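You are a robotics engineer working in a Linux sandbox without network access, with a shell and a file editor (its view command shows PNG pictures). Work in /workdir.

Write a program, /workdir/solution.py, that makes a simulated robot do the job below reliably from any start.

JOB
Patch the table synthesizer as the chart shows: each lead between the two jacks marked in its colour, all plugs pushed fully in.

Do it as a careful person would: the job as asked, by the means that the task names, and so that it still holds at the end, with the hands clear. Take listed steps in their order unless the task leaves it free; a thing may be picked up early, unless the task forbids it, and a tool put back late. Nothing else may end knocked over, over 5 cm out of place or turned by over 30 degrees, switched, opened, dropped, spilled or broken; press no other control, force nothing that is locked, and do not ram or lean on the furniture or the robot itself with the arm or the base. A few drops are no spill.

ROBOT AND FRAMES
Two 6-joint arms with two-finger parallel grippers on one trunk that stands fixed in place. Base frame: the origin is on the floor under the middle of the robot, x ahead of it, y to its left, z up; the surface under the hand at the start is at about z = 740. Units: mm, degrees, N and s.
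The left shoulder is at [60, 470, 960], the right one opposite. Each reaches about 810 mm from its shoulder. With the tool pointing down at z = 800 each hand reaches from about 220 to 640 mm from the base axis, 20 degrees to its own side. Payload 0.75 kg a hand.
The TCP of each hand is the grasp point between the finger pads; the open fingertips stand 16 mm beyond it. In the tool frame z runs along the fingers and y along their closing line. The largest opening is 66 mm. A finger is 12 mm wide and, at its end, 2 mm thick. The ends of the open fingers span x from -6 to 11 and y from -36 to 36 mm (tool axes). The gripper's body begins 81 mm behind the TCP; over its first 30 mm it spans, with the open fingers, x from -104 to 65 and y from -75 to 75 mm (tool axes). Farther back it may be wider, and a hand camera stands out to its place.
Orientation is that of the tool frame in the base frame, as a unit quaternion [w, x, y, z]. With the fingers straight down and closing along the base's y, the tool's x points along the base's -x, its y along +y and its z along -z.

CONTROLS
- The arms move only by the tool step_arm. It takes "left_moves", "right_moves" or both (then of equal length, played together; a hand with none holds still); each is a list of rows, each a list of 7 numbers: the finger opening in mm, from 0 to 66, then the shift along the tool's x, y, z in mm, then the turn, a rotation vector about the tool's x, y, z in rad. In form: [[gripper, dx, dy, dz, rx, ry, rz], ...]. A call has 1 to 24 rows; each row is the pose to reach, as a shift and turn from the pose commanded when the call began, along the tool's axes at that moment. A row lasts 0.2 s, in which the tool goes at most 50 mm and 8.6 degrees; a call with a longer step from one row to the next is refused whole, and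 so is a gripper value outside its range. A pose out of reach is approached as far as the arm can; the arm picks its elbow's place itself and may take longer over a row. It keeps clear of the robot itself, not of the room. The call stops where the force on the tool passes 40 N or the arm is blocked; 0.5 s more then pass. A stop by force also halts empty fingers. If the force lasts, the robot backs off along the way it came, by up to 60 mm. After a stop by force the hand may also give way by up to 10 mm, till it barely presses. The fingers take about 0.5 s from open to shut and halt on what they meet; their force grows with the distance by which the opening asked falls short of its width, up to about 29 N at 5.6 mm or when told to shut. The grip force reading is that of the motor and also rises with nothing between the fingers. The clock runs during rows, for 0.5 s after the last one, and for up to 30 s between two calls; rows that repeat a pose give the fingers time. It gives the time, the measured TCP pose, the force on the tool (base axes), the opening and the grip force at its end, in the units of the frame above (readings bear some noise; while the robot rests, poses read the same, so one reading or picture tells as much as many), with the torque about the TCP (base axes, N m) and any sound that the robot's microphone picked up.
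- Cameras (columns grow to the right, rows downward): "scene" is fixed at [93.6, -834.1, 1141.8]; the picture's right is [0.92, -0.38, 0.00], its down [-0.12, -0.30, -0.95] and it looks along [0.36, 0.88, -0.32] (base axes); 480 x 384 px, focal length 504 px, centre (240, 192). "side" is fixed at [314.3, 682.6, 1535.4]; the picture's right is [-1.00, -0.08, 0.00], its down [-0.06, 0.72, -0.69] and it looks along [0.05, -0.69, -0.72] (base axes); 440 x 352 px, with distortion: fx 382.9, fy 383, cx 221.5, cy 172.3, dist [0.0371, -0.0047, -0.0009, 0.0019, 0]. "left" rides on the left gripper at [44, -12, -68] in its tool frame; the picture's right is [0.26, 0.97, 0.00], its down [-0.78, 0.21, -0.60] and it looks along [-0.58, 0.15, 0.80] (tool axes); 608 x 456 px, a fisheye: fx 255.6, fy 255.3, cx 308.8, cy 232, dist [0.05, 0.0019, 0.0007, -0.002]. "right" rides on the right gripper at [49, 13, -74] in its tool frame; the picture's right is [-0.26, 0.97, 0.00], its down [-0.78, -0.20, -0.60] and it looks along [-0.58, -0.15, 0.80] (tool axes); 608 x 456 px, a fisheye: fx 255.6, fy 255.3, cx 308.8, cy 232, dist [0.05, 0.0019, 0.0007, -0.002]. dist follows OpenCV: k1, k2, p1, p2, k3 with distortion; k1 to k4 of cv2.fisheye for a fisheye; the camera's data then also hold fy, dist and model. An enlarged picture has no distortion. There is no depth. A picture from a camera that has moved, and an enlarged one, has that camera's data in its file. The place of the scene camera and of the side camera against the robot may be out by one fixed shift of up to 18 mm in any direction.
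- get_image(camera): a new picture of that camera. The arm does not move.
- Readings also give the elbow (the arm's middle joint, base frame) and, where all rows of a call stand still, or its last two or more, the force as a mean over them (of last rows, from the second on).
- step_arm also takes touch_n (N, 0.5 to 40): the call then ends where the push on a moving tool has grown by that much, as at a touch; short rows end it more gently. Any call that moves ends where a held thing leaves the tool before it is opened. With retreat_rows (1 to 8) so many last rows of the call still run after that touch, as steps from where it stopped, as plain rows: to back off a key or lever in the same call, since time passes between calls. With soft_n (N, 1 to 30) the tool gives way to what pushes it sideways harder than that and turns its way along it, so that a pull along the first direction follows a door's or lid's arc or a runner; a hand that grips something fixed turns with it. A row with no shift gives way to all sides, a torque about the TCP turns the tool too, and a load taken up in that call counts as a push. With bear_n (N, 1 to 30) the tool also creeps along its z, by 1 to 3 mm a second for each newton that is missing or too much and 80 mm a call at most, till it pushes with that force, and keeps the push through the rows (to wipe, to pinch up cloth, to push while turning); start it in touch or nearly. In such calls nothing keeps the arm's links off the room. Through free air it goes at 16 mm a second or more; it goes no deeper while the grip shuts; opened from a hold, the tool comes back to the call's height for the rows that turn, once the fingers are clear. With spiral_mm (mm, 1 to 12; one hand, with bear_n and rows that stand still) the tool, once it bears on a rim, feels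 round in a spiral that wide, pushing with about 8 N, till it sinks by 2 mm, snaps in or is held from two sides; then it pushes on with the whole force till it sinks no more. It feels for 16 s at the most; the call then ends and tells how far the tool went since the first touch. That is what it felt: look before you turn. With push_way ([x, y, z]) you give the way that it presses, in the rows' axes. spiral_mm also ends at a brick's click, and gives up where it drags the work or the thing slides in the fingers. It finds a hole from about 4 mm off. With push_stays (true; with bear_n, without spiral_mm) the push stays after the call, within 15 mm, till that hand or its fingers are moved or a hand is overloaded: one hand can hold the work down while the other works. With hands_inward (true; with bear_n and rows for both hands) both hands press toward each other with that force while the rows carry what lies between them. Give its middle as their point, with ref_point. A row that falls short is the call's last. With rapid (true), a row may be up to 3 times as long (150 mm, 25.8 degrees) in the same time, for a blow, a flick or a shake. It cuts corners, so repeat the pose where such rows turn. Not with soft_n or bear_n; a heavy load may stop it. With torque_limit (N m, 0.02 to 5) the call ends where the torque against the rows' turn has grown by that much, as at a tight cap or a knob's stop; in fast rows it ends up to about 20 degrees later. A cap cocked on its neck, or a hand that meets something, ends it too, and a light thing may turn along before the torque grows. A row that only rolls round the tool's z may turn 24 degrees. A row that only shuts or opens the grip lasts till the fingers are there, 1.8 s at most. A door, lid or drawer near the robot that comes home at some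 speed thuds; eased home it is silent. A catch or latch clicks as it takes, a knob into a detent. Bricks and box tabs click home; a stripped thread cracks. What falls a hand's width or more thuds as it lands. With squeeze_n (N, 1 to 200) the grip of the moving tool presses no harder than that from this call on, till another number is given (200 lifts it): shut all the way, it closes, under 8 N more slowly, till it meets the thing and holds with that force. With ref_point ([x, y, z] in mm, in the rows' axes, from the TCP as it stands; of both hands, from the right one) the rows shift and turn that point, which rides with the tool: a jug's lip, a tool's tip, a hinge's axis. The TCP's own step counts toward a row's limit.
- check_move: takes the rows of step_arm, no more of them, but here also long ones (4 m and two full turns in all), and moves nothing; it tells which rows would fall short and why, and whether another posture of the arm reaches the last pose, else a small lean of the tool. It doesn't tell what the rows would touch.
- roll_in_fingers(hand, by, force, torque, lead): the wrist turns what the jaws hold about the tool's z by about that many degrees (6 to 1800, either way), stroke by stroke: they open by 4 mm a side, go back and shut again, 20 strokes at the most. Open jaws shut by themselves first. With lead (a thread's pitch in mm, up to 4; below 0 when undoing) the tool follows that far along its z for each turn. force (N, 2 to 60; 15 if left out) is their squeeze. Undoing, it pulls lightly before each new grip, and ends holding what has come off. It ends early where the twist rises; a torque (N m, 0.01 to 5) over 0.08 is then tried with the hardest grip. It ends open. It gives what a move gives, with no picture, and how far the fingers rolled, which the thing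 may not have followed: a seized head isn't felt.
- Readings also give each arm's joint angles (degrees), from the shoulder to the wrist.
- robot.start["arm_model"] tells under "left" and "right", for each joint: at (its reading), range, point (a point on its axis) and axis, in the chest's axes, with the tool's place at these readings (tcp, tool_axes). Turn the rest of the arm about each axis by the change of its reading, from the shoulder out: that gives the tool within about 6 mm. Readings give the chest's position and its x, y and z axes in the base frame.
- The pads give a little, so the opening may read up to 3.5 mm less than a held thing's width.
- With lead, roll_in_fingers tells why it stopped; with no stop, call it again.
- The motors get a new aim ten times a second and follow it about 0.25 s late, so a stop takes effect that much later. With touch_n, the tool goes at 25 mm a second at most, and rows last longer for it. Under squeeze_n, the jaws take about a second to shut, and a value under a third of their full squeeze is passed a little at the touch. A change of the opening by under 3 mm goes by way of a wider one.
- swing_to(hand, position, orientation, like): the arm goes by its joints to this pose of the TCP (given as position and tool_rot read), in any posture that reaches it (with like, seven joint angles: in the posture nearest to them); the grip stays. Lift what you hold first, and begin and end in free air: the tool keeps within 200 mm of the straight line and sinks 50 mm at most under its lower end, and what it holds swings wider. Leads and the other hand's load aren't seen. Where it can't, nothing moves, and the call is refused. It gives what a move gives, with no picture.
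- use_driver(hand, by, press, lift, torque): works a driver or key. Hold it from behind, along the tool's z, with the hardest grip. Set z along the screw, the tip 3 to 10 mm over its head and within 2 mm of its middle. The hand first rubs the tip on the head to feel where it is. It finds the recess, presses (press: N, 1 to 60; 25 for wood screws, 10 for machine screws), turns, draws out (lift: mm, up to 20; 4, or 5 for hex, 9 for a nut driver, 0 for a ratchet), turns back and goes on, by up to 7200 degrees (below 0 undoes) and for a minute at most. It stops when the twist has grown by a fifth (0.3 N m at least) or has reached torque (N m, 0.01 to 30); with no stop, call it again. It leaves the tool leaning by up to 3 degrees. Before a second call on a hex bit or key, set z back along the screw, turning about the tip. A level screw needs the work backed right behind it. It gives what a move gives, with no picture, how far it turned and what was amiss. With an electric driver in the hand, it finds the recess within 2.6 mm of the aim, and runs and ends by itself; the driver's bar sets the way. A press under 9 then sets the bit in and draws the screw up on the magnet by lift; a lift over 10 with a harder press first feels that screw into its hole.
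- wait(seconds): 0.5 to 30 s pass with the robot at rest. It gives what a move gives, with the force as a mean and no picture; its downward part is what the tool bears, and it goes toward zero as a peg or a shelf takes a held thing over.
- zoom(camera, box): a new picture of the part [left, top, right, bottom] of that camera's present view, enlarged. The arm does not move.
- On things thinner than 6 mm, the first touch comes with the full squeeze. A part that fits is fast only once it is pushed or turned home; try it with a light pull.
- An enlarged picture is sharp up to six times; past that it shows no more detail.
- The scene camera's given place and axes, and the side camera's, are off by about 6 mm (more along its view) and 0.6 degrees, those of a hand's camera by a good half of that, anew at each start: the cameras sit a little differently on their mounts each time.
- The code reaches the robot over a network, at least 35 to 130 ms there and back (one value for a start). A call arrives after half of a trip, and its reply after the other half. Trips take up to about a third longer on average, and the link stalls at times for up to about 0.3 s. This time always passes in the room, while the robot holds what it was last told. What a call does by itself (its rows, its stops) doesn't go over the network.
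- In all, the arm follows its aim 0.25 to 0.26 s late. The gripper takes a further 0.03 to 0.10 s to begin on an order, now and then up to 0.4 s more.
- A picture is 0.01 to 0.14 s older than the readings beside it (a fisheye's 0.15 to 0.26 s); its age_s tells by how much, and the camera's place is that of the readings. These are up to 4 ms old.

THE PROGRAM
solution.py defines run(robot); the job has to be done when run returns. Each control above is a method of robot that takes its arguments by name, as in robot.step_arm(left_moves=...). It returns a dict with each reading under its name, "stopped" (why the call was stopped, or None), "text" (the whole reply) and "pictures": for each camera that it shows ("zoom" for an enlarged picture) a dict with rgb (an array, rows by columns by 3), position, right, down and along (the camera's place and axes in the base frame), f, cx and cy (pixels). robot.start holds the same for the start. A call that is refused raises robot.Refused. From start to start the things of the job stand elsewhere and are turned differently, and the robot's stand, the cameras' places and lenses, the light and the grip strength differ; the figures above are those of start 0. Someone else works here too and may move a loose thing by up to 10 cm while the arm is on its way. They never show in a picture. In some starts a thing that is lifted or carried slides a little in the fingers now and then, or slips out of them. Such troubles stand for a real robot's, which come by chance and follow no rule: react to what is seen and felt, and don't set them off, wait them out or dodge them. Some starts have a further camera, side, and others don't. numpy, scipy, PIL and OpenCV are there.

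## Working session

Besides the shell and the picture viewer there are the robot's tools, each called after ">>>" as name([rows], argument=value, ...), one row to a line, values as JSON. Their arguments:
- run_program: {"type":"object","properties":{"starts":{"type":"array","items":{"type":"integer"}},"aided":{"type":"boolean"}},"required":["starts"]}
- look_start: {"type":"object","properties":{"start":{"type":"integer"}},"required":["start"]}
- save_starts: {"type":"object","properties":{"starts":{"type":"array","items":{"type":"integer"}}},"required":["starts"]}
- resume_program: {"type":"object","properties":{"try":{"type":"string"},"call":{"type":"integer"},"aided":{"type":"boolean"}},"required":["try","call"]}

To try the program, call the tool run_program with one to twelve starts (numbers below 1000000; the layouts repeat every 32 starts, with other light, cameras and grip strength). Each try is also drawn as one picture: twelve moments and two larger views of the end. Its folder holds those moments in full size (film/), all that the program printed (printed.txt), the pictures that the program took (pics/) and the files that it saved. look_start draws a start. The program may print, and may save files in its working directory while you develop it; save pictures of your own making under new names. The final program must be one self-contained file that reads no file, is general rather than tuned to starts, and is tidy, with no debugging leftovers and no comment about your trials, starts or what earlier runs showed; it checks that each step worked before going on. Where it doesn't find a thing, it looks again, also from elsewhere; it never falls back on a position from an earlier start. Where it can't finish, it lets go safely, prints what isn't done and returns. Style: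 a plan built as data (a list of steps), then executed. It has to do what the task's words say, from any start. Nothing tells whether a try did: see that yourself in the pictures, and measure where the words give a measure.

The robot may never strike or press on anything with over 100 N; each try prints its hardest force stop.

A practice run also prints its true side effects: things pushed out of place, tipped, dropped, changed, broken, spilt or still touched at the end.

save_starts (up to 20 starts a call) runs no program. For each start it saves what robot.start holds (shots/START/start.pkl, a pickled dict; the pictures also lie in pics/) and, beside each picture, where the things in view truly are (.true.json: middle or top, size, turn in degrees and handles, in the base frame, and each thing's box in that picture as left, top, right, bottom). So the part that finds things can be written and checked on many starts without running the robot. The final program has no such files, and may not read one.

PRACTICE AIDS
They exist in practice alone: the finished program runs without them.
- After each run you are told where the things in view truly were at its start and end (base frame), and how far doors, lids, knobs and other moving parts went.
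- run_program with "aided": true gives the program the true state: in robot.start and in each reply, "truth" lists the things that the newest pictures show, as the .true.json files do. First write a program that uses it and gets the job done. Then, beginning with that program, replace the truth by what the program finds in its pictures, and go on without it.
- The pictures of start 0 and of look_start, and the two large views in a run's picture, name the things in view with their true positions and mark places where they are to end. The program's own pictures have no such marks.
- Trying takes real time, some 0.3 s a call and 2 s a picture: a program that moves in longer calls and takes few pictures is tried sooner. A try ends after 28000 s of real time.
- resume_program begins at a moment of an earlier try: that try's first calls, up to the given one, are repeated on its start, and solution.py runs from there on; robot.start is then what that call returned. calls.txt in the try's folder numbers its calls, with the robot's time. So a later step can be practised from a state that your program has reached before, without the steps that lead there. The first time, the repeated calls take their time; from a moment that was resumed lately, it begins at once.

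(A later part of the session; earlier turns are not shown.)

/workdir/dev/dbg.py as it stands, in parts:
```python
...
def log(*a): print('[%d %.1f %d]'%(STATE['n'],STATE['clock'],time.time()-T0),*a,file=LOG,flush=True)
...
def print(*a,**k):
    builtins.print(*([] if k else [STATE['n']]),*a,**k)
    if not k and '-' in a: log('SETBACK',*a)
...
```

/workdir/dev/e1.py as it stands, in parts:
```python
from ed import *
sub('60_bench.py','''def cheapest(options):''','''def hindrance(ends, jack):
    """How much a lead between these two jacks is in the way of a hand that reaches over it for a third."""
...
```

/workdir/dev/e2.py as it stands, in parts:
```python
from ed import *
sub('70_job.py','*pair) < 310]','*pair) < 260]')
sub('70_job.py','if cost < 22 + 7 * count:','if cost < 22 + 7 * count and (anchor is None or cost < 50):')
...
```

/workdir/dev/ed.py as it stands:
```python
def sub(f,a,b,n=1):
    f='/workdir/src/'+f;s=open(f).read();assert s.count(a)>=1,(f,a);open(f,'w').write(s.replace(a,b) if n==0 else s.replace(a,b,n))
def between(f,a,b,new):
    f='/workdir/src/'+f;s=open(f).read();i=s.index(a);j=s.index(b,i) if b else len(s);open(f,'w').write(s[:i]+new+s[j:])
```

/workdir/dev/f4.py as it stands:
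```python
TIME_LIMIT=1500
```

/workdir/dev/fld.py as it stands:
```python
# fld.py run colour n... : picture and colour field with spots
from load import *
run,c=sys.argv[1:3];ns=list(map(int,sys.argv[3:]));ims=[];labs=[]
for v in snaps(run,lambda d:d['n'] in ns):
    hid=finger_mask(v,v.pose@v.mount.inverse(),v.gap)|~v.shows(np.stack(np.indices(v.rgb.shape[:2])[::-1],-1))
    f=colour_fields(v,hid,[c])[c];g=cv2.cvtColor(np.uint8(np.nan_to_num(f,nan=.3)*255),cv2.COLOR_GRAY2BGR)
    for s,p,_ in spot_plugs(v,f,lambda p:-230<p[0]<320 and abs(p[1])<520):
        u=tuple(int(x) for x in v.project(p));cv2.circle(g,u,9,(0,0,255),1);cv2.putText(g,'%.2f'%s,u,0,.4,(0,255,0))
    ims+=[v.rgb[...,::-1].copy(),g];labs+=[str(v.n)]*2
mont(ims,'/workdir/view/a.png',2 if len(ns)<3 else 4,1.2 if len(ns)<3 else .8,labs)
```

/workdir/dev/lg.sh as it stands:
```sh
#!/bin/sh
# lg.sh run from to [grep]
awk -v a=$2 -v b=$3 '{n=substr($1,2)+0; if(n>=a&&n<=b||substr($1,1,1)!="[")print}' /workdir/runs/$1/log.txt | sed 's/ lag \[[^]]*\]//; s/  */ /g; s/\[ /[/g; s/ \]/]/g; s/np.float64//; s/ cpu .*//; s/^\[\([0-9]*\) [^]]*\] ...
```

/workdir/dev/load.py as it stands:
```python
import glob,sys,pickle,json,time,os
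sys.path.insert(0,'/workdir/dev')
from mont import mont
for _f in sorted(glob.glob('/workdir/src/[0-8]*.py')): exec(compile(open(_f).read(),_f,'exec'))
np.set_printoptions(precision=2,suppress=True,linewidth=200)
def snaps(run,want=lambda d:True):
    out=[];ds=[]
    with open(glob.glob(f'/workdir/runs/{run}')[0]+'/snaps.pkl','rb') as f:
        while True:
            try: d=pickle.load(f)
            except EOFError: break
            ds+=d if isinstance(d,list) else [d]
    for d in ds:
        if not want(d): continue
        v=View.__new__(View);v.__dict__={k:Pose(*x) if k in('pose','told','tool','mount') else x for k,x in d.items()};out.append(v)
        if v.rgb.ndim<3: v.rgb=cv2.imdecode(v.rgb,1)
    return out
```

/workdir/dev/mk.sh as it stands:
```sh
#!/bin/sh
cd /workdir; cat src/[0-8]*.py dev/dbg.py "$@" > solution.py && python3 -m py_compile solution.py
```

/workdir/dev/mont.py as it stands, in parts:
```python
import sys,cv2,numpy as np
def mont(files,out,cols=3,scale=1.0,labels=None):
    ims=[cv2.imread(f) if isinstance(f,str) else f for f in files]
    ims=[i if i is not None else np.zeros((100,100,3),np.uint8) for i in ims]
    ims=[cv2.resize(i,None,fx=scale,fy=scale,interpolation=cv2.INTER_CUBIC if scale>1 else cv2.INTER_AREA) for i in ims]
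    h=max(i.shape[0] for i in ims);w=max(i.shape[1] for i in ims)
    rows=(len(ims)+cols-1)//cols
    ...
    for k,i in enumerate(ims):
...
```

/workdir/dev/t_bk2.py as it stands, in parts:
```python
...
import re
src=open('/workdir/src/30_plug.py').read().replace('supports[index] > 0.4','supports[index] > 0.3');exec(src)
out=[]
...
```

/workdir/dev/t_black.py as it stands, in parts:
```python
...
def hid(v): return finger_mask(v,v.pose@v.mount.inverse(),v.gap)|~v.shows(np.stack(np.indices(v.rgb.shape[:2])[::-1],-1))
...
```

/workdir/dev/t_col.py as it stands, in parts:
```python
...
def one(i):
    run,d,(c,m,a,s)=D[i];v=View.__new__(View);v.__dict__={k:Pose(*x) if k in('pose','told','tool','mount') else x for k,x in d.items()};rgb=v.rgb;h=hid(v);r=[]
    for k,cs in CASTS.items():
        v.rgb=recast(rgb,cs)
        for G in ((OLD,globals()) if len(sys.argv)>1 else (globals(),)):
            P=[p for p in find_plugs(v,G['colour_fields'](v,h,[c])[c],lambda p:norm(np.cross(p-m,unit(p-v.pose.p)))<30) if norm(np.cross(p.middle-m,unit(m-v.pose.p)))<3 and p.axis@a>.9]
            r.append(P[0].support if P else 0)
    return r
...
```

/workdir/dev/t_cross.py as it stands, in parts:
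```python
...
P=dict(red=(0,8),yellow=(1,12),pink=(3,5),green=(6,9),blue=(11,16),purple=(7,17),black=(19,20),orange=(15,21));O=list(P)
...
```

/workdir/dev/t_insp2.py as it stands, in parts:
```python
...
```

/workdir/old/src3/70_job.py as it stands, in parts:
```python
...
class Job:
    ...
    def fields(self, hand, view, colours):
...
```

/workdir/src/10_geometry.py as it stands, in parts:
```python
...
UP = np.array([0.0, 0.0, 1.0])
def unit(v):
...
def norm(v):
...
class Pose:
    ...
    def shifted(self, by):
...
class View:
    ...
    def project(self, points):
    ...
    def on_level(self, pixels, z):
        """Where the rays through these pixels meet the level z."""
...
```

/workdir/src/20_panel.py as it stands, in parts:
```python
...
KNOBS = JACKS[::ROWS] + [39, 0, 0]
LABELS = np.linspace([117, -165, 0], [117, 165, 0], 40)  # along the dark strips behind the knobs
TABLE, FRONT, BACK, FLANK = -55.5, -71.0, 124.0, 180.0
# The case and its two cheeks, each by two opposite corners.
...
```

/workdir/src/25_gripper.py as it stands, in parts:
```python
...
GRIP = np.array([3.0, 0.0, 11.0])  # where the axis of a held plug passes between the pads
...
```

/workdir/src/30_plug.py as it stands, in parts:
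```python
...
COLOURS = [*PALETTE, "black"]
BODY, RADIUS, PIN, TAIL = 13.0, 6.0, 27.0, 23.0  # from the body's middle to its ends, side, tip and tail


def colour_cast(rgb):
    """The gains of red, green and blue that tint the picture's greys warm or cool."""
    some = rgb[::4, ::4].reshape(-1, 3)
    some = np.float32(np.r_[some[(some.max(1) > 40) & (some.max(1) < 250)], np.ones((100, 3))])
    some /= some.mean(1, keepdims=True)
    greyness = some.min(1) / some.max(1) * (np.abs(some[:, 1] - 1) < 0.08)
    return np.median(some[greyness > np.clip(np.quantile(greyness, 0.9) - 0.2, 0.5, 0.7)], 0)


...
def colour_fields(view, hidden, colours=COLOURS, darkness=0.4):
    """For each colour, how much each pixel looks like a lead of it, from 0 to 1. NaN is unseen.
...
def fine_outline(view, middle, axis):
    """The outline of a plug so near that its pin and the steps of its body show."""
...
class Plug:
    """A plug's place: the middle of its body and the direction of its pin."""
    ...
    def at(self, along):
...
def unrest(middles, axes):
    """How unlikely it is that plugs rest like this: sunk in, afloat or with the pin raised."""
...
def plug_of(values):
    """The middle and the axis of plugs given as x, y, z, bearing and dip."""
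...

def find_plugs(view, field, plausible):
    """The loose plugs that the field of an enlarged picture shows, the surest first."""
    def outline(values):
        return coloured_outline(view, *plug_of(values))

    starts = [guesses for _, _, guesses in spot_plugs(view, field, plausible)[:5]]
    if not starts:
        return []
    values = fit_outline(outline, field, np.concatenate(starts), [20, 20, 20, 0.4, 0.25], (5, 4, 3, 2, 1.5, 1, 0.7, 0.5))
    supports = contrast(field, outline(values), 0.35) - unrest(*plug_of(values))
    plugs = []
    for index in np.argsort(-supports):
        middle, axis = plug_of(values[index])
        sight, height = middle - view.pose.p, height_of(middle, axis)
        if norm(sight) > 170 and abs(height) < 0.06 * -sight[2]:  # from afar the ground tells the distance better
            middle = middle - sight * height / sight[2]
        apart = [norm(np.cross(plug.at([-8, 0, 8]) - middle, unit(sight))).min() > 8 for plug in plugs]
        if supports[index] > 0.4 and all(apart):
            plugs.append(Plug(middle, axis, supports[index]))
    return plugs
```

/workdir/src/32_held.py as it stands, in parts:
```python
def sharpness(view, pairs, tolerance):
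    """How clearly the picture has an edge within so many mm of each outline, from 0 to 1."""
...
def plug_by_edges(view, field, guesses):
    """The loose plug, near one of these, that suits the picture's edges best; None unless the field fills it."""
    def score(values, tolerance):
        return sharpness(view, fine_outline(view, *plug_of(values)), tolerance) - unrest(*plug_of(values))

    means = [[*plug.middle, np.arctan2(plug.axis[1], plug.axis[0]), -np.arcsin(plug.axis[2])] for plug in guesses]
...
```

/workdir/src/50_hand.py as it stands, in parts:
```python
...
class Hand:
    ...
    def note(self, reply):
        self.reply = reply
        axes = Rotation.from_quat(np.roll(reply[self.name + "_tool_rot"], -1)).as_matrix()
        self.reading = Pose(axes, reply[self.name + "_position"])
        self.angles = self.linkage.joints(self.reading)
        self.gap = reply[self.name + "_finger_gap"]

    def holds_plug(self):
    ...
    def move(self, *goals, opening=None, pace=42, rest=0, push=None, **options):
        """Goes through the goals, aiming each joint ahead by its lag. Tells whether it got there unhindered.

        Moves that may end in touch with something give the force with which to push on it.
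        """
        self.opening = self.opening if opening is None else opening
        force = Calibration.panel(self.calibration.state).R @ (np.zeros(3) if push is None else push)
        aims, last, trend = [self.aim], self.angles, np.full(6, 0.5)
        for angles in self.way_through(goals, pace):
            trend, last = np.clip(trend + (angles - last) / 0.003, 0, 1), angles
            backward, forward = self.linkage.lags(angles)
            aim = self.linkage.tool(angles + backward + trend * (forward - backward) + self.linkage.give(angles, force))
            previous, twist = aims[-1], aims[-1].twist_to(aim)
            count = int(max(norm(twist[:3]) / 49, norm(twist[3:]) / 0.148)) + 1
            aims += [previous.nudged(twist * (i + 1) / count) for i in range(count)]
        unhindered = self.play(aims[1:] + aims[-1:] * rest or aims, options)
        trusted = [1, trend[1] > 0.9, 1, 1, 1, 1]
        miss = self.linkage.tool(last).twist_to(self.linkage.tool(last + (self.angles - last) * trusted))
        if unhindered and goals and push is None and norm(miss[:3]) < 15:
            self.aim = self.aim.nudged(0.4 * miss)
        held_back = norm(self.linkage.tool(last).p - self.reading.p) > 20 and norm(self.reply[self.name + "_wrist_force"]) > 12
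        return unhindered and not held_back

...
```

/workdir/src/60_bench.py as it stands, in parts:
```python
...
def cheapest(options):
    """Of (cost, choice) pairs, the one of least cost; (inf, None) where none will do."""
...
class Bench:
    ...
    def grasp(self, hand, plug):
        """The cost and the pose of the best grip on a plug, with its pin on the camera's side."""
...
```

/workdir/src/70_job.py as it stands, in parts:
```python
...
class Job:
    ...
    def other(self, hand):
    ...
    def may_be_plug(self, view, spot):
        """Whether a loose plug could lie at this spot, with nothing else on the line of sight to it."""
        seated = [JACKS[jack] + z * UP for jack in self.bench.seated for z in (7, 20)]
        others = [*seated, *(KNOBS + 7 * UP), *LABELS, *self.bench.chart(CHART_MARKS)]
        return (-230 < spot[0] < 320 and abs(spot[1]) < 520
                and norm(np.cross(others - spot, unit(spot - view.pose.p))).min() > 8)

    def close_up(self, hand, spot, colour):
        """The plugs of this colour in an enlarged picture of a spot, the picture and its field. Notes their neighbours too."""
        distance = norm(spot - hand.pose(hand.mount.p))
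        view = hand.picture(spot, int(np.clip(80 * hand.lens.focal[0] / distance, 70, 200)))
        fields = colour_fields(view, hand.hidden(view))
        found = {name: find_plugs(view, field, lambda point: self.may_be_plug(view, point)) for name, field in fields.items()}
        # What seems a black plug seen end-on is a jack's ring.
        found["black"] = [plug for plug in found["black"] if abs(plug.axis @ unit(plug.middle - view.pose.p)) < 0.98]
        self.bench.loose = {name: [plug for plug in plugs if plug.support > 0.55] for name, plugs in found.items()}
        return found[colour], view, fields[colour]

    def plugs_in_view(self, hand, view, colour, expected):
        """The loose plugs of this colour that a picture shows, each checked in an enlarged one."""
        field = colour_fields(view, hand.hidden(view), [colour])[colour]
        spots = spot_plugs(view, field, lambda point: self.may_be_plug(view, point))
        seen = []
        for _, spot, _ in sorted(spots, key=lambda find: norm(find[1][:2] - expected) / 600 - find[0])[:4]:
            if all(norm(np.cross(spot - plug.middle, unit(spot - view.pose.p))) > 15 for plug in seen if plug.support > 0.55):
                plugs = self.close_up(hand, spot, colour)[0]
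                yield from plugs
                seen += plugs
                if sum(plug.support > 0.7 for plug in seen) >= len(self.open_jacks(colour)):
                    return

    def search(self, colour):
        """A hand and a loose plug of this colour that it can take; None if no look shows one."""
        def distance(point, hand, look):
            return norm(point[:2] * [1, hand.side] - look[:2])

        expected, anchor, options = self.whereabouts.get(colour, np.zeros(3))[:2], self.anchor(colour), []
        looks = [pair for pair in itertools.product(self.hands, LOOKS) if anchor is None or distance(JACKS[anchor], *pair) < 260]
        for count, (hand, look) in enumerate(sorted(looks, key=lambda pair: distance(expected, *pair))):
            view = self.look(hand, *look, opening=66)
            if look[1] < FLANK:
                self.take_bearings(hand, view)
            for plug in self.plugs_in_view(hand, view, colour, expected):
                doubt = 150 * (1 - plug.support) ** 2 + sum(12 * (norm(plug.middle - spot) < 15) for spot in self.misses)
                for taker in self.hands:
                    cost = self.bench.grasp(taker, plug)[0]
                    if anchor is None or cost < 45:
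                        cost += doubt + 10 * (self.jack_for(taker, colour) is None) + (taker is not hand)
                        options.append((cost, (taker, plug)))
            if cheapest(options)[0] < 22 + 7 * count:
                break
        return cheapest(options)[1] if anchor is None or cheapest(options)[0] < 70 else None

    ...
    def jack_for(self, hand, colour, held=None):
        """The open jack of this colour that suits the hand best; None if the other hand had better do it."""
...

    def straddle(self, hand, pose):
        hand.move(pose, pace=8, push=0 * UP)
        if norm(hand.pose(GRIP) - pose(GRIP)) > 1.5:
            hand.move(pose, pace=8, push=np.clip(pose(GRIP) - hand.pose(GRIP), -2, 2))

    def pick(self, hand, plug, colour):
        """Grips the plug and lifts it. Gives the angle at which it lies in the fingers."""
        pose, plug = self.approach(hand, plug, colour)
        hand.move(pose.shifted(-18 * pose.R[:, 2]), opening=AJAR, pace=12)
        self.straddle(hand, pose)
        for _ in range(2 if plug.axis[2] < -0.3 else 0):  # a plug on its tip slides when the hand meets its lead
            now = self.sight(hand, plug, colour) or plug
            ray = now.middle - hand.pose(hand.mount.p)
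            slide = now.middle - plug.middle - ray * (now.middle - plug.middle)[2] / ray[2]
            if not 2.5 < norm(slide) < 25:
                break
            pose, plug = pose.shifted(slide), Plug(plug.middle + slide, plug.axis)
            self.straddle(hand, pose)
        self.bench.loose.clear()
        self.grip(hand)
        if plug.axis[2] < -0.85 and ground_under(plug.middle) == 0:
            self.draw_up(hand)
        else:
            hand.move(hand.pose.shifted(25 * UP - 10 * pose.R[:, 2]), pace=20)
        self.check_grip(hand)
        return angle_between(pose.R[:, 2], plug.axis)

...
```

```bash
cd /workdir/dev; python3 wat.py 022_start74 0 1 7 8 9 16; W=170 sh lg.sh 022_start74 350 383 | grep -v "grasp\|bearings\|close_up"
```

```text
350 << search [yellow] -> [l, Plug([171.8 238.2 -49.2] [0.98 0.2 -0.02] th91 s0.91)]
350 >> pick [l, Plug([171.8 238.2 -49.2] [0.98 0.2 -0.02] th91 s0.91), yellow]
353 l move [171.4 238. -20.8] err [0.9 -0. -3.4] [-0.1 0.3 -0.2] F [2.4, -0.7, 1.3] gap 31.8 0.1 strain 0.0 {'rest': 1, 'opening': 32}
354 << sight [l, Plug([171.8 238.2 -49.2] [0.98 0.2 -0.02] th91 s0.91), yellow] -> Plug([173.2 237.9 -49.7] [0.98 0.21 0.02] th89 s0.93)
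355 l move [171.7 237.5 -33.5] err [-0.2 -0.1 -1.9] [-0.2 0.1 -0.3] F [-1.6, 0.8, 1.8] gap 20.8 0.2 strain 0.0 {'opening': 21, 'pace': 12}
356 l move [169.5 238.7 -50.9] err [-2.3 1. -1.3] [0.2 0.6 0.2] F [-10.8, 1.9, 3.5] gap 20.6 0.0 strain 0.0 {'pace': 8, 'push': array([0., 0., 0.])}
357 l move [177.3 235.7 -43.] err [5.2 -1.9 6.6] [-0.4 -0.8 0.3] F [-2.1, 0.3, -1.7] gap 20.8 0.0 strain 0.0 {'pace': 8, 'push': array([2. , -1.06, 1.34])}
358 l move [179.8 235.1 -36.8] err [0. 0. 0.] [0. 0. 0.] F [2.8, -1.4, -1.6] gap 0.0 19.2 strain 0.0 {'opening': 0, 'squeeze_n': 200}
358 SETBACK patch yellow - the fingers stand 0.0 mm apart, which is not a plug
359 >> recover [yellow]
360 l move [180.1 235.1 -35.5] err [0.3 0. 1.3] [0. -0. 0.] F [-1.3, 1.4, -0.9] gap 0.0 19.0 strain 0.0 {'push': array([0., 0., 0.])}
361 l move [180.2 235.1 -35.3] err [0. 0. 0.] [0. 0. 0.] F [-2.9, 1.3, -0.1] gap 21.0 0.0 strain 0.0 {'opening': 21}
362 l move [177.5 235.8 84.9] err [-0.3 -0.2 0.2] [0.1 0.2 0.3] F [-10.7, 2.0, -0.9] gap 21.0 0.0 strain 1.9 {'pace': 25}
363 l move [172. 236.7 106.7] err [-5.3 0.9 -13.2] [-0. 0.9 -0.1] F [-6.5, 1.2, -0.7] gap 21.0 0.1 strain 4.9 
364 l move [178.7 234.7 156.6] err [1.1 -1. 6.6] [-0.3 -0.5 -0.3] F [11.3, -2.2, 1.6] gap 21.0 0.1 strain 0.0 
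364 << recover [yellow] -> None
364 >> plug_in [yellow]
364 >> search [yellow]
365 l move [153.3 190.6 193.6] err [-0.5 -1.8 2.1] [0.2 -0.2 0.5] F [-0.8, 0.3, -1.8] gap 66.0 0.1 strain 0.4 {'rest': 1, 'opening': 66}
367 << search [yellow] -> [l, Plug([174.3 233.9 -48.7] [0.98 0.21 -0.06] th94 s0.89)]
367 >> pick [l, Plug([174.3 233.9 -48.7] [0.98 0.21 -0.06] th94 s0.89), yellow]
369 l move [172.6 235.2 -12.7] err [-0.4 1.6 4.2] [-0. 0. -0.1] F [2.2, 0.2, 0.7] gap 32.0 0.1 strain 0.0 {'rest': 1, 'opening': 32}
370 << sight [l, Plug([174.3 233.9 -48.7] [0.98 0.21 -0.06] th94 s0.89), yellow] -> Plug([174.3 233.3 -49.4] [0.98 0.21 0.01] th89 s0.92)
371 l move [173.1 233.1 -30.3] err [0.1 0.1 1.1] [0.1 0.3 -0.1] F [-9.3, 2.0, 1.9] gap 21.0 0.1 strain 0.0 {'opening': 21, 'pace': 12}
372 l move [173.7 232.7 -50.7] err [0.7 -0.4 -1.3] [0.1 0.3 0.] F [-3.3, 0.6, 0.1] gap 21.0 0.1 strain 0.2 {'pace': 8, 'push': array([0., 0., 0.])}
373 l move [176.8 231.7 -45.9] err [3.7 -1.4 3.4] [-0. -0.2 0.] F [-2.6, 0.2, -1.4] gap 21.0 0.0 strain 0.2 {'pace': 8, 'push': array([-0.66, 0.36, 1.34])}
374 l move [179. 231.5 -42.6] err [0. 0. 0.] [0. 0. 0.] F [10.1, -1.6, 0.0] gap 10.8 24.2 strain 0.2 {'opening': 0, 'squeeze_n': 200}
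375 l move [181.4 231.4 -6.9] err [2.4 -0.1 0.7] [-0.1 -0.2 0.] F [-1.3, -0.4, -3.5] gap 10.8 23.7 strain 0.0 {'pace': 20}
375 << pick [l, Plug([174.3 233.9 -48.7] [0.98 0.21 -0.06] th94 s0.89), yellow] -> 90.5
375 >> turn_plug [l, 1]
375 << ledge [l, 1] -> [[112. 180. 3.], -90]
376 l move [111.1 193.8 101.8] err [-0.9 0.8 -1.2] [0. 0.2 0.2] F [1.8, -1.2, 1.3] gap 10.8 23.7 strain 0.0 {'rest': 1, 'pace': 32}
378 l move [112.9 193. 38.6] err [0.9 0.1 0.6] [-0.1 0.1 0.1] F [1.5, -1.1, 1.4] gap 10.8 23.3 strain 0.0 {'pace': 32}
379 l move [113. 193.2 13.2] err [1. 1.2 -1.8] [0. 0. 0.1] F [2.5, 0.1, 2.0] gap 11.4 5.1 strain 0.0 {'squeeze_n': 4, 'rest': 1}
380 l move [111.1 190.8 -19.5] err [-0.9 6.2 -0.5] [0.3 0. 0.1] F [-7.6, 5.1, 2.7] gap 11.5 4.1 strain 0.0 {'pace': 6, 'push': array([0., 0., 0.])}
381 l move [112.1 196.3 -18.5] err [0.1 0.3 -1.5] [0. 0.1 0.1] F [2.3, 0.2, -2.7] gap 10.8 24.2 strain 0.0 {'squeeze_n': 200, 'pace': 6}
382 l move [111.3 198. 50.9] err [-0.8 -2. -2.1] [0.2 -0.1 0.] F [-1.7, -0.5, -2.2] gap 10.8 23.9 strain 0.0 
382 << turn_plug [l, 1] -> None
383 << held_plug [l, Plug([5.7 0. 7.9] [0.64 0. 0.77] th40 s0.00)] -> Plug([-0.5 0.1 15.9] [0.34 -0. 0.94] th20 s0.40)
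383 SETBACK patch yellow - the plug lies askew in the fingers
```

View /workdir/view/a.png

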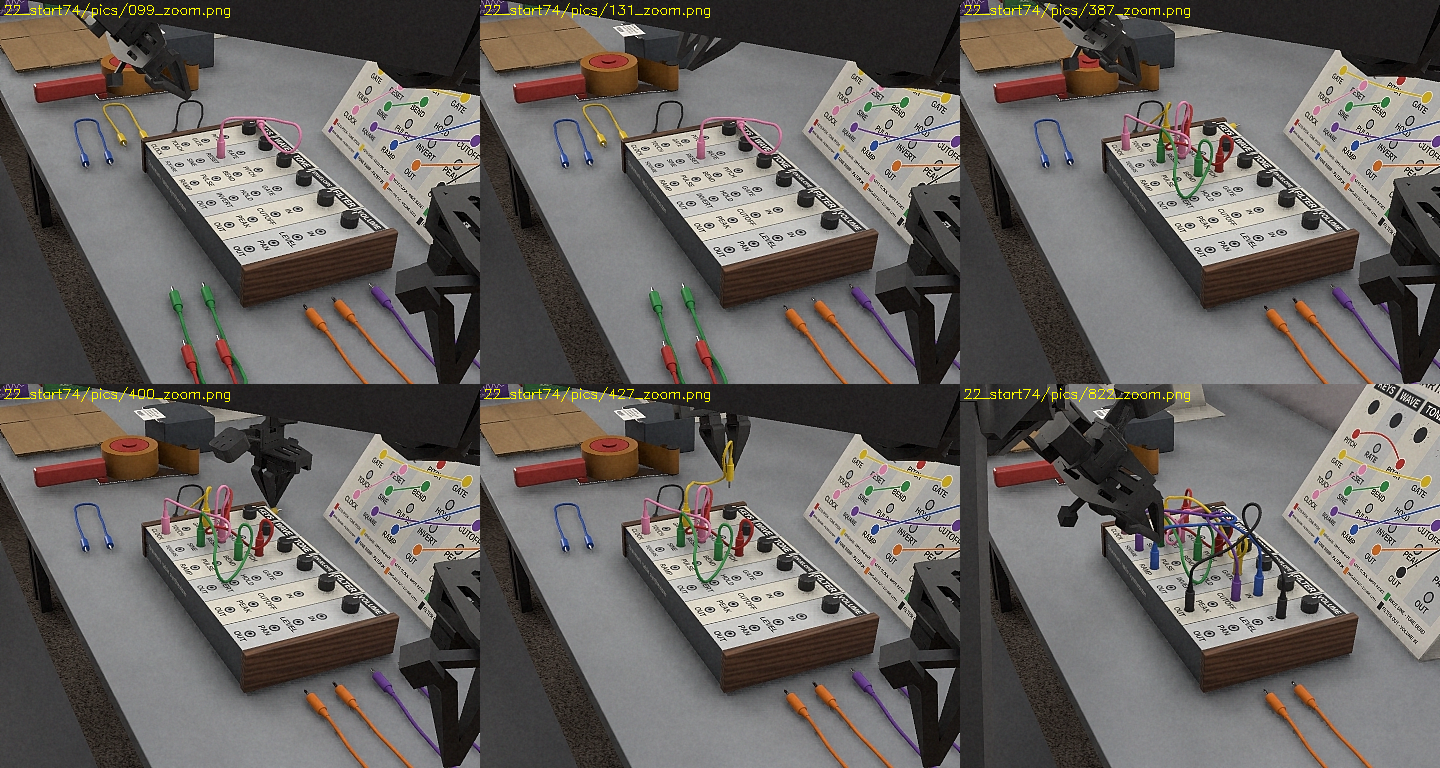

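```bash
cd /workdir/dev; cat > st_strad.py <<'EOF'
import glob,re,numpy as np
np.set_printoptions(precision=1,suppress=True,linewidth=200)
R=[];Z=[]
for run in sorted(glob.glob('../runs/018_*')+glob.glob('../runs/02*')):
    seq=[]
    for l in open(run+'/log.txt'):
        m=re.match(r'.*<< sight .*, (\w+)\] -> Plug\(\[(.*?)\] \[(.*?)\]',l)
        if m:
            p=np.array(m[2].split(),float);a=np.array(m[3].split(),float)
            if p[2]<-40: Z.append((m[1]=='black',min(p[2]-13*abs(a[2])-6*np.hypot(*a[:2]),p[2]+27*a[2]-1)+55.5))
        m=re.match(r'\[(\d+) \S+ \S+\] (.) move \[(.*?)\] err \[(.*?)\].* F \[(.*?)\] gap (\S+)(.*)',l)
        if not m: continue
        p,e=[np.array(m[i].split(),float) for i in(3,4)];F=np.array(m[5].split(','),float)
        if "'pace': 8," in m[7]: seq.append((p,e,F))
        elif "'opening': 0" in m[7] and seq: R.append((run[8:],int(m[1]),seq,p-seq[-1][0]+seq[-1][1],float(m[6])));seq=[]
        else: seq=[]
Z=np.array(Z)
for b in(0,1): print('height black' if b else 'height',np.quantile(Z[Z[:,0]==b,1],[0,.02,.1,.5,.9,.98,1]))
for n in(1,2):
    S=[r for r in R if len(r[2])==n];print(n,len(S))
    for name,E in (('first',[r[2][0][1] for r in S]),('last',[r[2][-1][1] for r in S]),('grip',[r[3] for r in S])):
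        E=np.array(E);print('  ',name,'xy',np.quantile(np.hypot(*E.T[:2]),[.5,.9,1]),'z',np.quantile(E[:,2],[0,.1,.5,.9,.97,1]))
for r in R:
    if len(r[2])==2 and (r[3][2]>4.5 or r[2][-1][2][2]>11): print(r[0],r[1],r[2][0][0].round(),r[2][0][1],'Fz',r[2][0][2][2],r[2][1][1],'Fz',r[2][1][2][2],r[3],r[4])
EOF
python3 st_strad.py
```

```text
height [-16.7  -4.3  -2.3  -0.7   1.    2.    4.2]
height black [-9.5 -8.1 -4.4 -2.3 -0.8 -0.2  9. ]
1 231
   first xy [0.7 1.3 1.5] z [-1.2 -0.6  0.2  0.9  1.1  1.4]
   last xy [0.7 1.3 1.5] z [-1.2 -0.6  0.2  0.9  1.1  1.4]
   grip xy [0.9 2.2 3.8] z [-2.9 -1.2 -0.2  0.6  1.1  3.5]
2 224
   first xy [ 1.6  3.1 11.8] z [-4.3 -2.   0.7  2.8  7.3 36.9]
   last xy [1.3 2.8 9.7] z [-4.3 -1.2  0.5  3.2  6.  35.8]
   grip xy [ 1.5  2.8 10.2] z [-6.5 -1.3  0.7  3.6  5.3 27.7]
018_start38 84 [  56. -194.  -24.] [-0.5  0.1 -2.2] Fz 1.6 [1.5 0.5 4.9] Fz -2.4 [1.4 0.6 5.4] 10.9
018_start38 120 [-6. 82. 20.] [-0.7 -0.1 -1.5] Fz 0.7 [ 0.9 -0.   2.7] Fz -2.0 [ 1.6 -0.6  4.7] 10.6
020_start70 189 [ 90. 241. -40.] [ 2.6 -0.7  5.2] Fz 6.6 [ 2.7 -0.8  4.8] Fz 14.4 [ 3.2 -0.9  4. ] 10.3
020_start70 806 [-30. -23.  43.] [ 3.2 -0.5 36.9] Fz 6.2 [ 4.9  1.1 35.8] Fz 25.6 [ 1.5  3.1 27.7] 2.0
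020_start70 831 [ 49. -79.  23.] [-2.7  5.3 10.2] Fz 11.0 [-2.6  4.3  5.7] Fz 12.4 [-2.   1.4  5.2] 11.7
020_start75 652 [ 47. -50.  20.] [ 4.   1.7 13.6] Fz 9.0 [ 2.6  0.8 12.5] Fz 12.9 [ 1.4 -0.2 10.7] 0.2
020_start75 678 [ 39. -50.  13.] [-1.6  5.   6.7] Fz 5.3 [-0.1  3.6  5.3] Fz 8.8 [0.8 3.1 4.8] 10.4
020_start75 898 [ -31. -195.  -44.] [-0.1 -1.3  2. ] Fz 7.0 [ 0.1 -1.5  1.8] Fz 11.6 [-1.   1.3 -0.3] 10.6
020_start75 967 [  37. -236.  -40.] [ 4.7 -1.  10.9] Fz 12.9 [ 5.7 -0.8 10.9] Fz 16.2 [-0.4  4.  -0.3] 0.0
021_start130 832 [  -3. -214.  -42.] [4.9 2.7 7.9] Fz 12.1 [4.9 2.6 6.7] Fz 17.0 [3.7 1.8 5.6] 11.0
021_start130 856 [  -2. -215.  -46.] [4.3 1.6 3.9] Fz 1.6 [1.3 1.  0.7] Fz 11.5 [-0.1  0.5  0.1] 10.4
021_start130 970 [ 60. -17.  22.] [-1.2 10.5  9. ] Fz 5.4 [-1.5  9.6  6.1] Fz 8.4 [-3.7  9.5  4.7] 10.6
021_start18 591 [ 102. -278.  -48.] [1.8 0.  2.8] Fz 6.7 [2.  0.1 2.5] Fz 13.3 [-0.1  1.8  2. ] 10.6
021_start22 138 [ 12. 288. -48.] [ 1.1 -0.7  2.2] Fz 9.5 [ 1.5 -0.6  1.9] Fz 13.5 [ 2.2 -0.5  2.1] 10.4
021_start22 175 [-18. 193. -42.] [1.9 4.  2.4] Fz 10.6 [2.1 3.9 2.2] Fz 14.6 [2.1 1.7 1.1] 10.4
021_start23 172 [ 75. 264. -40.] [ 3.2 -1.4  7.1] Fz 7.5 [ 2.7 -1.1  6.5] Fz 18.1 [ 0.7 -0.9  3.6] 10.8
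021_start23 494 [-45. -29.  14.] [-1.2 -2.  -3.1] Fz 1.5 [-0.6  0.8  3.8] Fz -1.7 [0.6 0.4 5.2] 10.6
021_start26 543 [  38. -219.  -46.] [1.8 2.5 6.4] Fz 8.0 [2.3 2.6 5.9] Fz 17.5 [1.8 0.7 4.3] 10.5
021_start7 638 [  54. -205.  -42.] [ 0.6 -0.5  3.8] Fz 8.5 [ 0.8 -0.4  3.7] Fz 12.6 [ 1.2 -0.3  2.6] 10.6
022_start107 776 [  11. -242.  -51.] [-2.1 -0.8 -0.8] Fz 3.0 [ 2.3 -0.2  3.2] Fz -2.6 [3.1 0.4 5. ] 10.4
022_start27 442 [ 198. -269.  -52.] [-1.5  0.3 -0.5] Fz 5.1 [3.8 1.3 5.3] Fz -2.7 [3.8 1.6 5.6] 10.8
022_start27 515 [ 60. 257. -50.] [ 0.8 -0.3  4.3] Fz 10.9 [ 0.9 -0.1  4.2] Fz 17.2 [-1.8 -1.8  4.3] 10.6
022_start74 358 [170. 239. -51.] [-2.3  1.  -1.3] Fz 3.5 [ 5.2 -1.9  6.6] Fz -1.7 [ 7.7 -2.5 12.8] 0.0
022_start74 374 [174. 233. -51.] [ 0.7 -0.4 -1.3] Fz 0.1 [ 3.7 -1.4  3.4] Fz -1.4 [ 5.9 -1.6  6.7] 10.8
```

```bash
cd /workdir/dev; cat > /tmp/e.py <<'EOF'
from ed import *
sub('20_panel.py','''LABELS = np.linspace([117, -165, 0], [117, 165, 0], 40)  # along the dark strips behind the knobs
''','''LABELS = 117.0  # the x of the dark labels behind the knobs
''')
sub('70_job.py','*LABELS, ','')
between('70_job.py','''        found = {name: find_plugs(''','''        return found[colour], view''','''        self.bench.loose = {name: find_plugs(view, field, lambda point: self.may_be_plug(view, point), name == "black")
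                            for name, field in fields.items()}
''')
sub('70_job.py','return found[colour], view','return self.bench.loose[colour], view')
sub('60_bench.py','''for plug in plugs
                 if but is None or norm(plug.middle - but.middle) > 9]''','''for plug in plugs
                 if plug.support > SURE and (but is None or norm(plug.middle - but.middle) > 9)]''')
sub('70_job.py',''' > 15 for plug in seen if plug.support > 0.55):
                plugs = self.close_up(hand, spot, colour)[0]
''',''' > 15 for plug in seen):
                plugs = [plug for plug in self.close_up(hand, spot, colour)[0] if plug.support > SURE]
''')
sub('70_job.py','''        return cheapest(options)[1] if anchor is None or cheapest(options)[0] < 70 else None''','''        return cheapest(options)[1]''')
sub('30_plug.py','''def colour_cast''','''def colour_cast''')
sub('30_plug.py','''side, tip and tail
''','''side, tip and tail
SURE = 0.55  # the support from which a fit counts as a plug
''')
between('30_plug.py','def find_plugs(','    def outline','''def is_printed(view, plug):
    """Whether what seems a black plug is a jack's ring, which looks like one seen end-on, or a label."""
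    ends = view.on_level(view.project(plug.at([-BODY, BODY])), 0)
    return abs(plug.axis @ unit(plug.middle - view.pose.p)) > 0.98 or np.all(np.abs(ends - [LABELS, 0, 0]) < [5, FLANK, 1])


def find_plugs(view, field, plausible, black):
    """The loose plugs that the field of an enlarged picture shows, the surest first."""
''')
between('30_plug.py','        if supports[index] > 0.4 and all(apart):','    return plugs','''        plug = Plug(middle, axis, min(supports[index] + 0.12 * black, 1))  # shadows blur a black plug's outline
        if supports[index] > 0.4 and all(apart) and plausible(middle) and not (black and is_printed(view, plug)):
            plugs.append(plug)
''')
sub('30_plug.py','''        apart = [norm(np.cross(plug.at([-8, 0, 8]) - middle, unit(sight))).min() > 8 for plug in plugs]''','''        apart = [norm(np.cross(other.at([-8, 0, 8]) - middle, unit(sight))).min() > 8 for other in plugs]''')
sub('30_plug.py','''        return sharpness(view, fine_outline(view, *plug_of(values)), tolerance) - unrest(*plug_of(values))
''','''        sunk = np.maximum(TABLE + RADIUS - 1.5 - values[:, 2], 0)
        return sharpness(view, fine_outline(view, *plug_of(values)), tolerance) - unrest(*plug_of(values)) - 0.03 * sunk
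''')
between('70_job.py','    def straddle','    def pick','''    def straddle(self, hand, pose):
        """Brings the open fingers round a plug. Where they fall short it urges them on, but does not leave them pressing."""
        hand.move(pose, pace=8, push=0 * UP)
        pose = pose.shifted(min(hand.pose(GRIP)[2] - pose(GRIP)[2], 0) * UP)
        if norm(hand.pose(GRIP) - pose(GRIP)) > 1.8:
            hand.move(pose, pace=8, push=np.clip(pose(GRIP) - hand.pose(GRIP), -2, [2, 2, -1]))
        if hand.force[2] > 10:
            hand.move(hand.pose, push=-2 * UP)

''')
sub('50_hand.py','''        self.gap = reply[self.name + "_finger_gap"]
''','''        self.gap, self.force = reply[self.name + "_finger_gap"], reply[self.name + "_wrist_force"]
''')
sub('50_hand.py','''norm(self.reply[self.name + "_wrist_force"])''','norm(self.force)')
EOF
PYTHONPATH=. python3 /tmp/e.py; cat > t_bk9.py <<'EOF'
from load import *
import itertools
res=pickle.load(open('/tmp/bk5.pkl','rb'))
for run,g in itertools.groupby(res,lambda o:o['run']):
    g=list(g);V={v.n:v for v in snaps(run,lambda d:d['n'] in {o['n'] for o in g})}
    for o in g: o['pr']=is_printed(V[o['n']],Plug(o['m'],o['a']))
print([(int(o['pr']),int(100*o['s'])) for o in res if o['mot'][0]>.15 and 60<o['jack']<80 and o['s']>.42])
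print([(int(100*o['s']),int(o['jack'])) for o in res if o['pr'] and o['s']>.55])
EOF
python3 t_bk9.py; grep -n "find_plugs" *.py | cut -c1-100
```

```text
[(1, 43), (1, 42), (1, 44), (1, 47), (1, 47), (1, 42), (1, 47), (1, 46), (1, 45), (1, 42), (1, 46), (1, 47), (1, 45), (1, 46), (1, 42), (1, 44), (1, 42), (1, 49), (1, 43), (1, 48), (1, 44), (1, 47), (1, 45), (1, 45), (1, 47), (1, 45), (1, 47), (1, 44), (0, 50), (0, 43), (0, 45), (1, 42), (1, 45)]
[(64, 0), (57, 0), (56, 0), (56, 0), (61, 0), (56, 1), (56, 0), (58, 1), (75, 32), (59, 74)]
e_common.py:18:    for p in find_plugs(v,f,(z,z)):
show.py:18:        for p in find_plugs(v,f,lambda s:True): draw(im,v,p)
t_bias.py:13:            for p in find_plugs(v,f,lambda s:True)[:1]: o.append('h%5.1f d%3.0f s%.2f'%
t_bk2.py:12:        for p in find_plugs(v,f,ok):
t_black.py:43:                pl=find_plugs(v,f,ok);out.append(' '.join(('%.2f z%.0f'%(p.support,p.m
t_col.py:27:            P=[p for p in find_plugs(v,G['colour_fields'](v,h,[c])[c],lambda p:norm(np.c
t_edge.py:16:        near=[p for p in find_plugs(v,f,lambda s:True) if norm(p.middle-p0.middle)<25][
t_find.py:14:            ps=find_plugs(v,f,lambda s:True)
t_reg.py:13:            p=find_plugs(v,cf(v,hid,[v.tag])[v.tag],lambda s:True);r.append(p[0].supportTraceback (most recent call last):
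  File "/tmp/e.py", line 38, in <module>
    sub('30_plug.py','''        return sharpness(view, fine_outline(view, *plug_of(values)), tolerance) - unrest(*plug_of(values))
    ~~~^^^^^^^^^^^^^^^^^^^^^^^^^^^^^^^^^^^^^^^^^^^^^^^^^^^^^^^^^^^^^^^^^^^^^^^^^^^^^^^^^^^^^^^^^^^^^^^^^^^^^^^^^^^^^^^^^^^^^^^^^^^
    ''','''        sunk = np.maximum(TABLE + RADIUS - 1.5 - values[:, 2], 0)
    ^^^^^^^^^^^^^^^^^^^^^^^^^^^^^^^^^^^^^^^^^^^^^^^^^^^^^^^^^^^^^^^^^^^^^^^^
            return sharpness(view, fine_outline(view, *plug_of(values)), tolerance) - unrest(*plug_of(values)) - 0.03 * sunk
            ^^^^^^^^^^^^^^^^^^^^^^^^^^^^^^^^^^^^^^^^^^^^^^^^^^^^^^^^^^^^^^^^^^^^^^^^^^^^^^^^^^^^^^^^^^^^^^^^^^^^^^^^^^^^^^^^
    ''')
    ^^^^
  File "/workdir/dev/ed.py", line 2, in sub
    f='/workdir/src/'+f;s=open(f).read();assert s.count(a)>=1,(f,a);open(f,'w').write(s.replace(a,b) if n==0 else s.replace(a,b,n))
                                                ^^^^^^^^^^^^^
AssertionError: ('/workdir/src/30_plug.py', '        return sharpness(view, fine_outline(view, *plug_of(values)), tolerance) - unrest(*plug_of(values))\n')
```

```bash
cd /workdir/dev; python3 - <<'EOF'
s=open('/tmp/e.py').read();i=s.index("sub('30_plug.py','''        return sharpness");exec("from ed import *\n"+s[i:].replace("sub('30_plug.py'","sub('32_held.py'",1))
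EOF
sed -i 's/find_plugs(v,f,lambda s:True): draw/find_plugs(v,f,lambda s:True,v.tag=="black"): draw/' show.py; sed -i 's/<30) if norm/<30,c=="black") if norm/' t_col.py; cd ..; sh dev/mk.sh dev/f4.py; cd dev; python3 t_mock.py "[(450,0,795,0)]"; python3 t_search.py; python3 - <<'EOF'
from load import *
from t_black import hid
v=snaps('022_start27',lambda d:d['n']==511)[0];f=colour_fields(v,hid(v))['black'];P=find_plugs(v,f,lambda p:True,True);p=plug_by_edges(v,f,[Plug([61.1,253.8,-47.3],[0.24,-0.95,-0.18]),P[0]]);print(p.middle,p.axis,p.support)
EOF
python3 t_cross.py; python3 t_insp2.py 022_start162 022_start69 022_start73 022_start74 022_start80 022_start27 022_start28 022_start107
```

```text
550 All leads are patched.
(450, 0, 795, 0) 824 s 8r12(0) 5r30(0) 5l-12(0) 0l-6(0) 1l-6(0) 12l-6(0) 5l-18(0) 3l-12(0) 9r12(0) 6r18(0) 11l-18(0) 16l-30(2) 17r12(0) 7r12(0) 15l-18(0) 15r12(0) 20r6(0) 19r12(0) 21r6(0) 15r12(0)
[(110, 'l'), (111, 'c'), (112, 'c'), (113, 'c'), (114, 'c'), (117, 'l'), (118, 'c'), (119, 'c'), (120, 'c'), (121, 'c'), (123, 'l'), (124, 'c')]
None {'i': 31}
[ 60.76 254.29 -50.95] [ 0.26 -0.97  0.02] 0.4141342001445485
2 []; 5 []; 8 []; 9 ['orange<black']; 10 ['!red<green']; 11 []; 14 []; 15 []; 16 ['orange<red']; 17 []; 20 []; 21 []; 19 []; 29 []; 6 ['orange<red']; 13 []; 24 []; 18 []; 22 []; 23 []; 25 []; 26 []; 3 []; 7 []; 27 []; 28 []; tart162 644 2 12:-0.2/51 15:0.0/107 16:0.0/65 17:0.0/70 19:-0.5/90 20:-1.0/46 21:0.0/84
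tart162 651 2 0:0.2/56 1:-0.8/62 3:-0.2/111 5:0.0/59 6:-0.5/78 7:0.0/103 8:-0.5/45 9:-0.2/75 11:0.0/93
start69 601 2 12:0.0/70 15:0.0/110 16:0.2/55 17:0.2/66 19:-0.8/100 20:-1.5/34 21:0.0/89
start69 608 2 0:0.0/60 1:-0.5/59 3:0.0/117 5:0.0/46 6:-0.2/68 7:-0.2/90 8:0.0/48 9:-0.2/87 11:-0.2/90
start73 664 2 12:0.0/69 15:0.0/43 16:0.5/43 17:0.2/80 19:-1.0/86 20:-1.5/54 21:0.0/81
start73 671 2 0:0.5/56 1:0.2/70 3:0.2/113 5:0.0/31 6:-0.2/61 7:-0.2/108 8:0.2/59 9:0.2/59 11:0.0/90
start74 851 2 12:0.0/63 15:-0.2/96 16:0.0/61 17:0.2/72 19:-0.5/80 20:-1.0/44 21:0.0/74
start74 858 2 0:0.0/66 1:0.0/73 3:0.0/114 5:0.2/61 6:0.0/74 7:0.2/105 8:0.0/58 9:0.5/71 11:0.2/94
start80 707 2 12:0.2/71 15:0.0/107 16:0.0/68 17:0.0/63 19:-0.8/104 20:-1.0/39 21:0.0/97
start80 714 2 0:0.0/54 1:0.8/54 3:0.2/109 5:0.2/74 6:0.0/78 7:0.0/86 8:0.0/67 9:-0.5/85 11:0.0/71
start27 682 2 12:0.2/50 15:0.0/108 16:0.2/44 17:0.5/66 19:-0.8/95 20:-1.5/41 21:0.2/82
start27 689 2 0:0.0/46 1:0.2/48 3:0.2/113 5:0.2/57 6:0.0/66 7:0.0/82 8:0.0/64 9:0.0/79 11:0.0/73
start28 632 2 12:0.0/64 15:-0.2/106 16:0.0/47 17:0.0/72 19:-0.8/102 20:-1.0/47 21:0.0/87
start28 639 2 0:0.0/58 1:-0.2/57 3:1.0/107 5:0.2/63 6:-0.2/79 7:0.0/104 8:0.2/58 9:0.2/61 11:0.2/99
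tart107 841 2 12:0.0/62 15:-0.5/96 16:0.2/57 17:0.0/78 19:-1.5/72 20:-1.0/39 21:0.0/82
tart107 848 2 0:0.2/59 1:-0.2/75 3:0.0/0 5:0.0/0 6:0.0/80 7:0.0/97 8:-1.0/40 9:0.0/70 11:0.0/90
tart107 1042 2 0:0.2/58 1:-0.2/78 3:0.0/0 5:0.0/0 6:0.0/79 7:0.0/98 8:-1.0/40 9:0.0/70 11:0.0/93
tart107 1049 2 12:0.0/61 15:-0.5/95 16:0.2/57 17:0.0/81 19:-1.5/72 20:-1.0/40 21:0.0/79
```

```bash
cd /workdir/dev; cat > /tmp/e.py <<'EOF'
from ed import *
between('70_job.py','                doubt = 150','            if cheapest(options)[0] <','''                misses = sum(norm(plug.middle - spot) < 15 for spot in self.misses)
                for taker in self.hands:
                    cost = self.bench.grasp(taker, plug)[0] + 11 * misses ** 2
                    if anchor is None or cost < 45:
                        cost += 150 * (1 - plug.support) ** 2 + 10 * (self.jack_for(taker, colour) is None) + (taker is not hand)
                        options.append((cost, (taker, plug)))
''')
EOF
PYTHONPATH=. python3 /tmp/e.py; cd ..; sh dev/mk.sh dev/f4.py; cd dev; sed -i "s/^V=snaps.*/V=snaps('022_start74',lambda d:84<d['n']<111);it={'i':0};job.bench.seated={5:'pink'}/; s/search(\"black\")/search(\"pink\")/" t_search.py; python3 t_search.py
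```

```text
Traceback (most recent call last):
  File "/workdir/dev/t_search.py", line 16, in <module>
    Bench.grasp=g;print(job.search("pink"),it)
                        ~~~~~~~~~~^^^^^^^^
  File "/workdir/src/70_job.py", line 150, in search
    view = self.look(hand, *look, opening=66)
  File "/workdir/dev/t_search.py", line 8, in look
    while V[it['i']].by!='look': it['i']+=1
          ~^^^^^^^^^
IndexError: list index out of range
```

```bash
cd /workdir/dev; W=200 sh lg.sh 022_start74 78 106 | grep -v "grasp\|bearings" | cut -c1-130; python3 fld.py 022_start74 pink 81 83 85 87 89 91 93
```

```text
78 l move [22.1 83.7 14.5] err [0.7 -0.3 3.7] [0.3 -0.9 -0.1] F [-4.3, 2.3, 15.3] gap 10.8 24.1 strain 0.0 {'pace': 3, 'push': arr
79 TEXT heard: snap
79 l move [20.9 83.7 9.7] err [-0.3 -0.3 -1.] [0.5 0. -0.3] F [0.9, 0.2, 14.0] gap 10.8 24.6 strain 0.0 {'pace': 3, 'push': array(
80 l move [20.7 83.7 10.] err [-0.2 -0. 0.2] [0.1 -0.1 0.1] F [1.7, 1.8, -2.2] gap 10.8 24.2 strain 0.0 {'push': array([0., 0., 0.
81 l move [20.5 83.6 9.9] err [0. 0. 0.] [0. 0. 0.] F [-0.8, 2.2, 0.3] gap 20.8 0.1 strain 0.0 {'opening': 21}
82 l move [-40. 84.6 108.2] err [-1.5 0.9 0.4] [0.1 -0.4 0.2] F [0.1, 0.4, -3.5] gap 20.8 0.1 strain 0.0 {'pace': 25}
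82 << seat [l, Plug([5.3 0. 6.] [0.65 0.01 0.76] th41 s0.53), 5, pink] -> None
82 << plug_in [pink] -> None
83 >> plug_in [pink]
83 >> search [pink]
84 l move [38.7 289. 140.6] err [0.2 -0.7 -2.9] [-0.8 0.5 -0.2] F [0.0, 0.7, 2.0] gap 65.8 0.1 strain 0.0 {'rest': 1, 'opening': 6
87 l move [32.4 230.2 139.4] err [1. 0.2 -0.5] [-0.3 0. -0.] F [-0.3, -0.5, 1.2] gap 65.8 0.1 strain 0.0 {'rest': 1, 'opening': 66
89 l move [152.2 192.6 192.2] err [-1.7 0.2 0.7] [-0.2 0. 0.1] F [-9.8, 2.4, -2.8] gap 65.8 0.1 strain 0.1 {'rest': 1, 'opening': 
91 << close_up [l, [79.2 -8.02 6.], pink] -> [[], ,]
92 << close_up [l, [43.33 25.59 6.], pink] -> [[], ,]
93 << close_up [l, [35.33 31.69 6.], pink] -> [[], ,]
94 << close_up [l, [23.7 38.33 6.], pink] -> [[], ,]
95 l move [19. 81. 182.3] err [-2.6 -0.5 1.2] [0.3 -0.4 -0.1] F [6.1, -3.7, 1.0] gap 65.8 0.1 strain 0.0 {'rest': 1, 'opening': 66
97 << close_up [l, [90.48 59.71 6.], pink] -> [[], ,]
98 << close_up [l, [170.74 -0.75 -49.5], pink] -> [[], ,]
99 << close_up [l, [94.81 52.4 6.], pink] -> [[], ,]
100 l move [-89.5 205. 143.4] err [1.5 -2.2 -0.8] [0.3 0.2 0.2] F [1.2, -0.8, 0.5] gap 65.8 0.1 strain 0.0 {'rest': 1, 'opening': 
102 << close_up [l, [207.93 -66.34 -49.5], pink] -> [[Plug([261.3 -37.7 -41.1] [0.75 -0.44 -0.5] th124 s0.41)], ,]
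103 << close_up [l, [230.69 -90.05 -49.5], pink] -> [[], ,]
104 << close_up [l, [197.73 -110.56 -49.5], pink] -> [[], ,]
105 l move [-119.3 102. 142.] err [0.7 0.5 2.1] [0.3 -0.3 0.1] F [0.8, -0.3, 2.0] gap 65.8 0.1 strain 0.0 {'rest': 1, 'opening': 6
```

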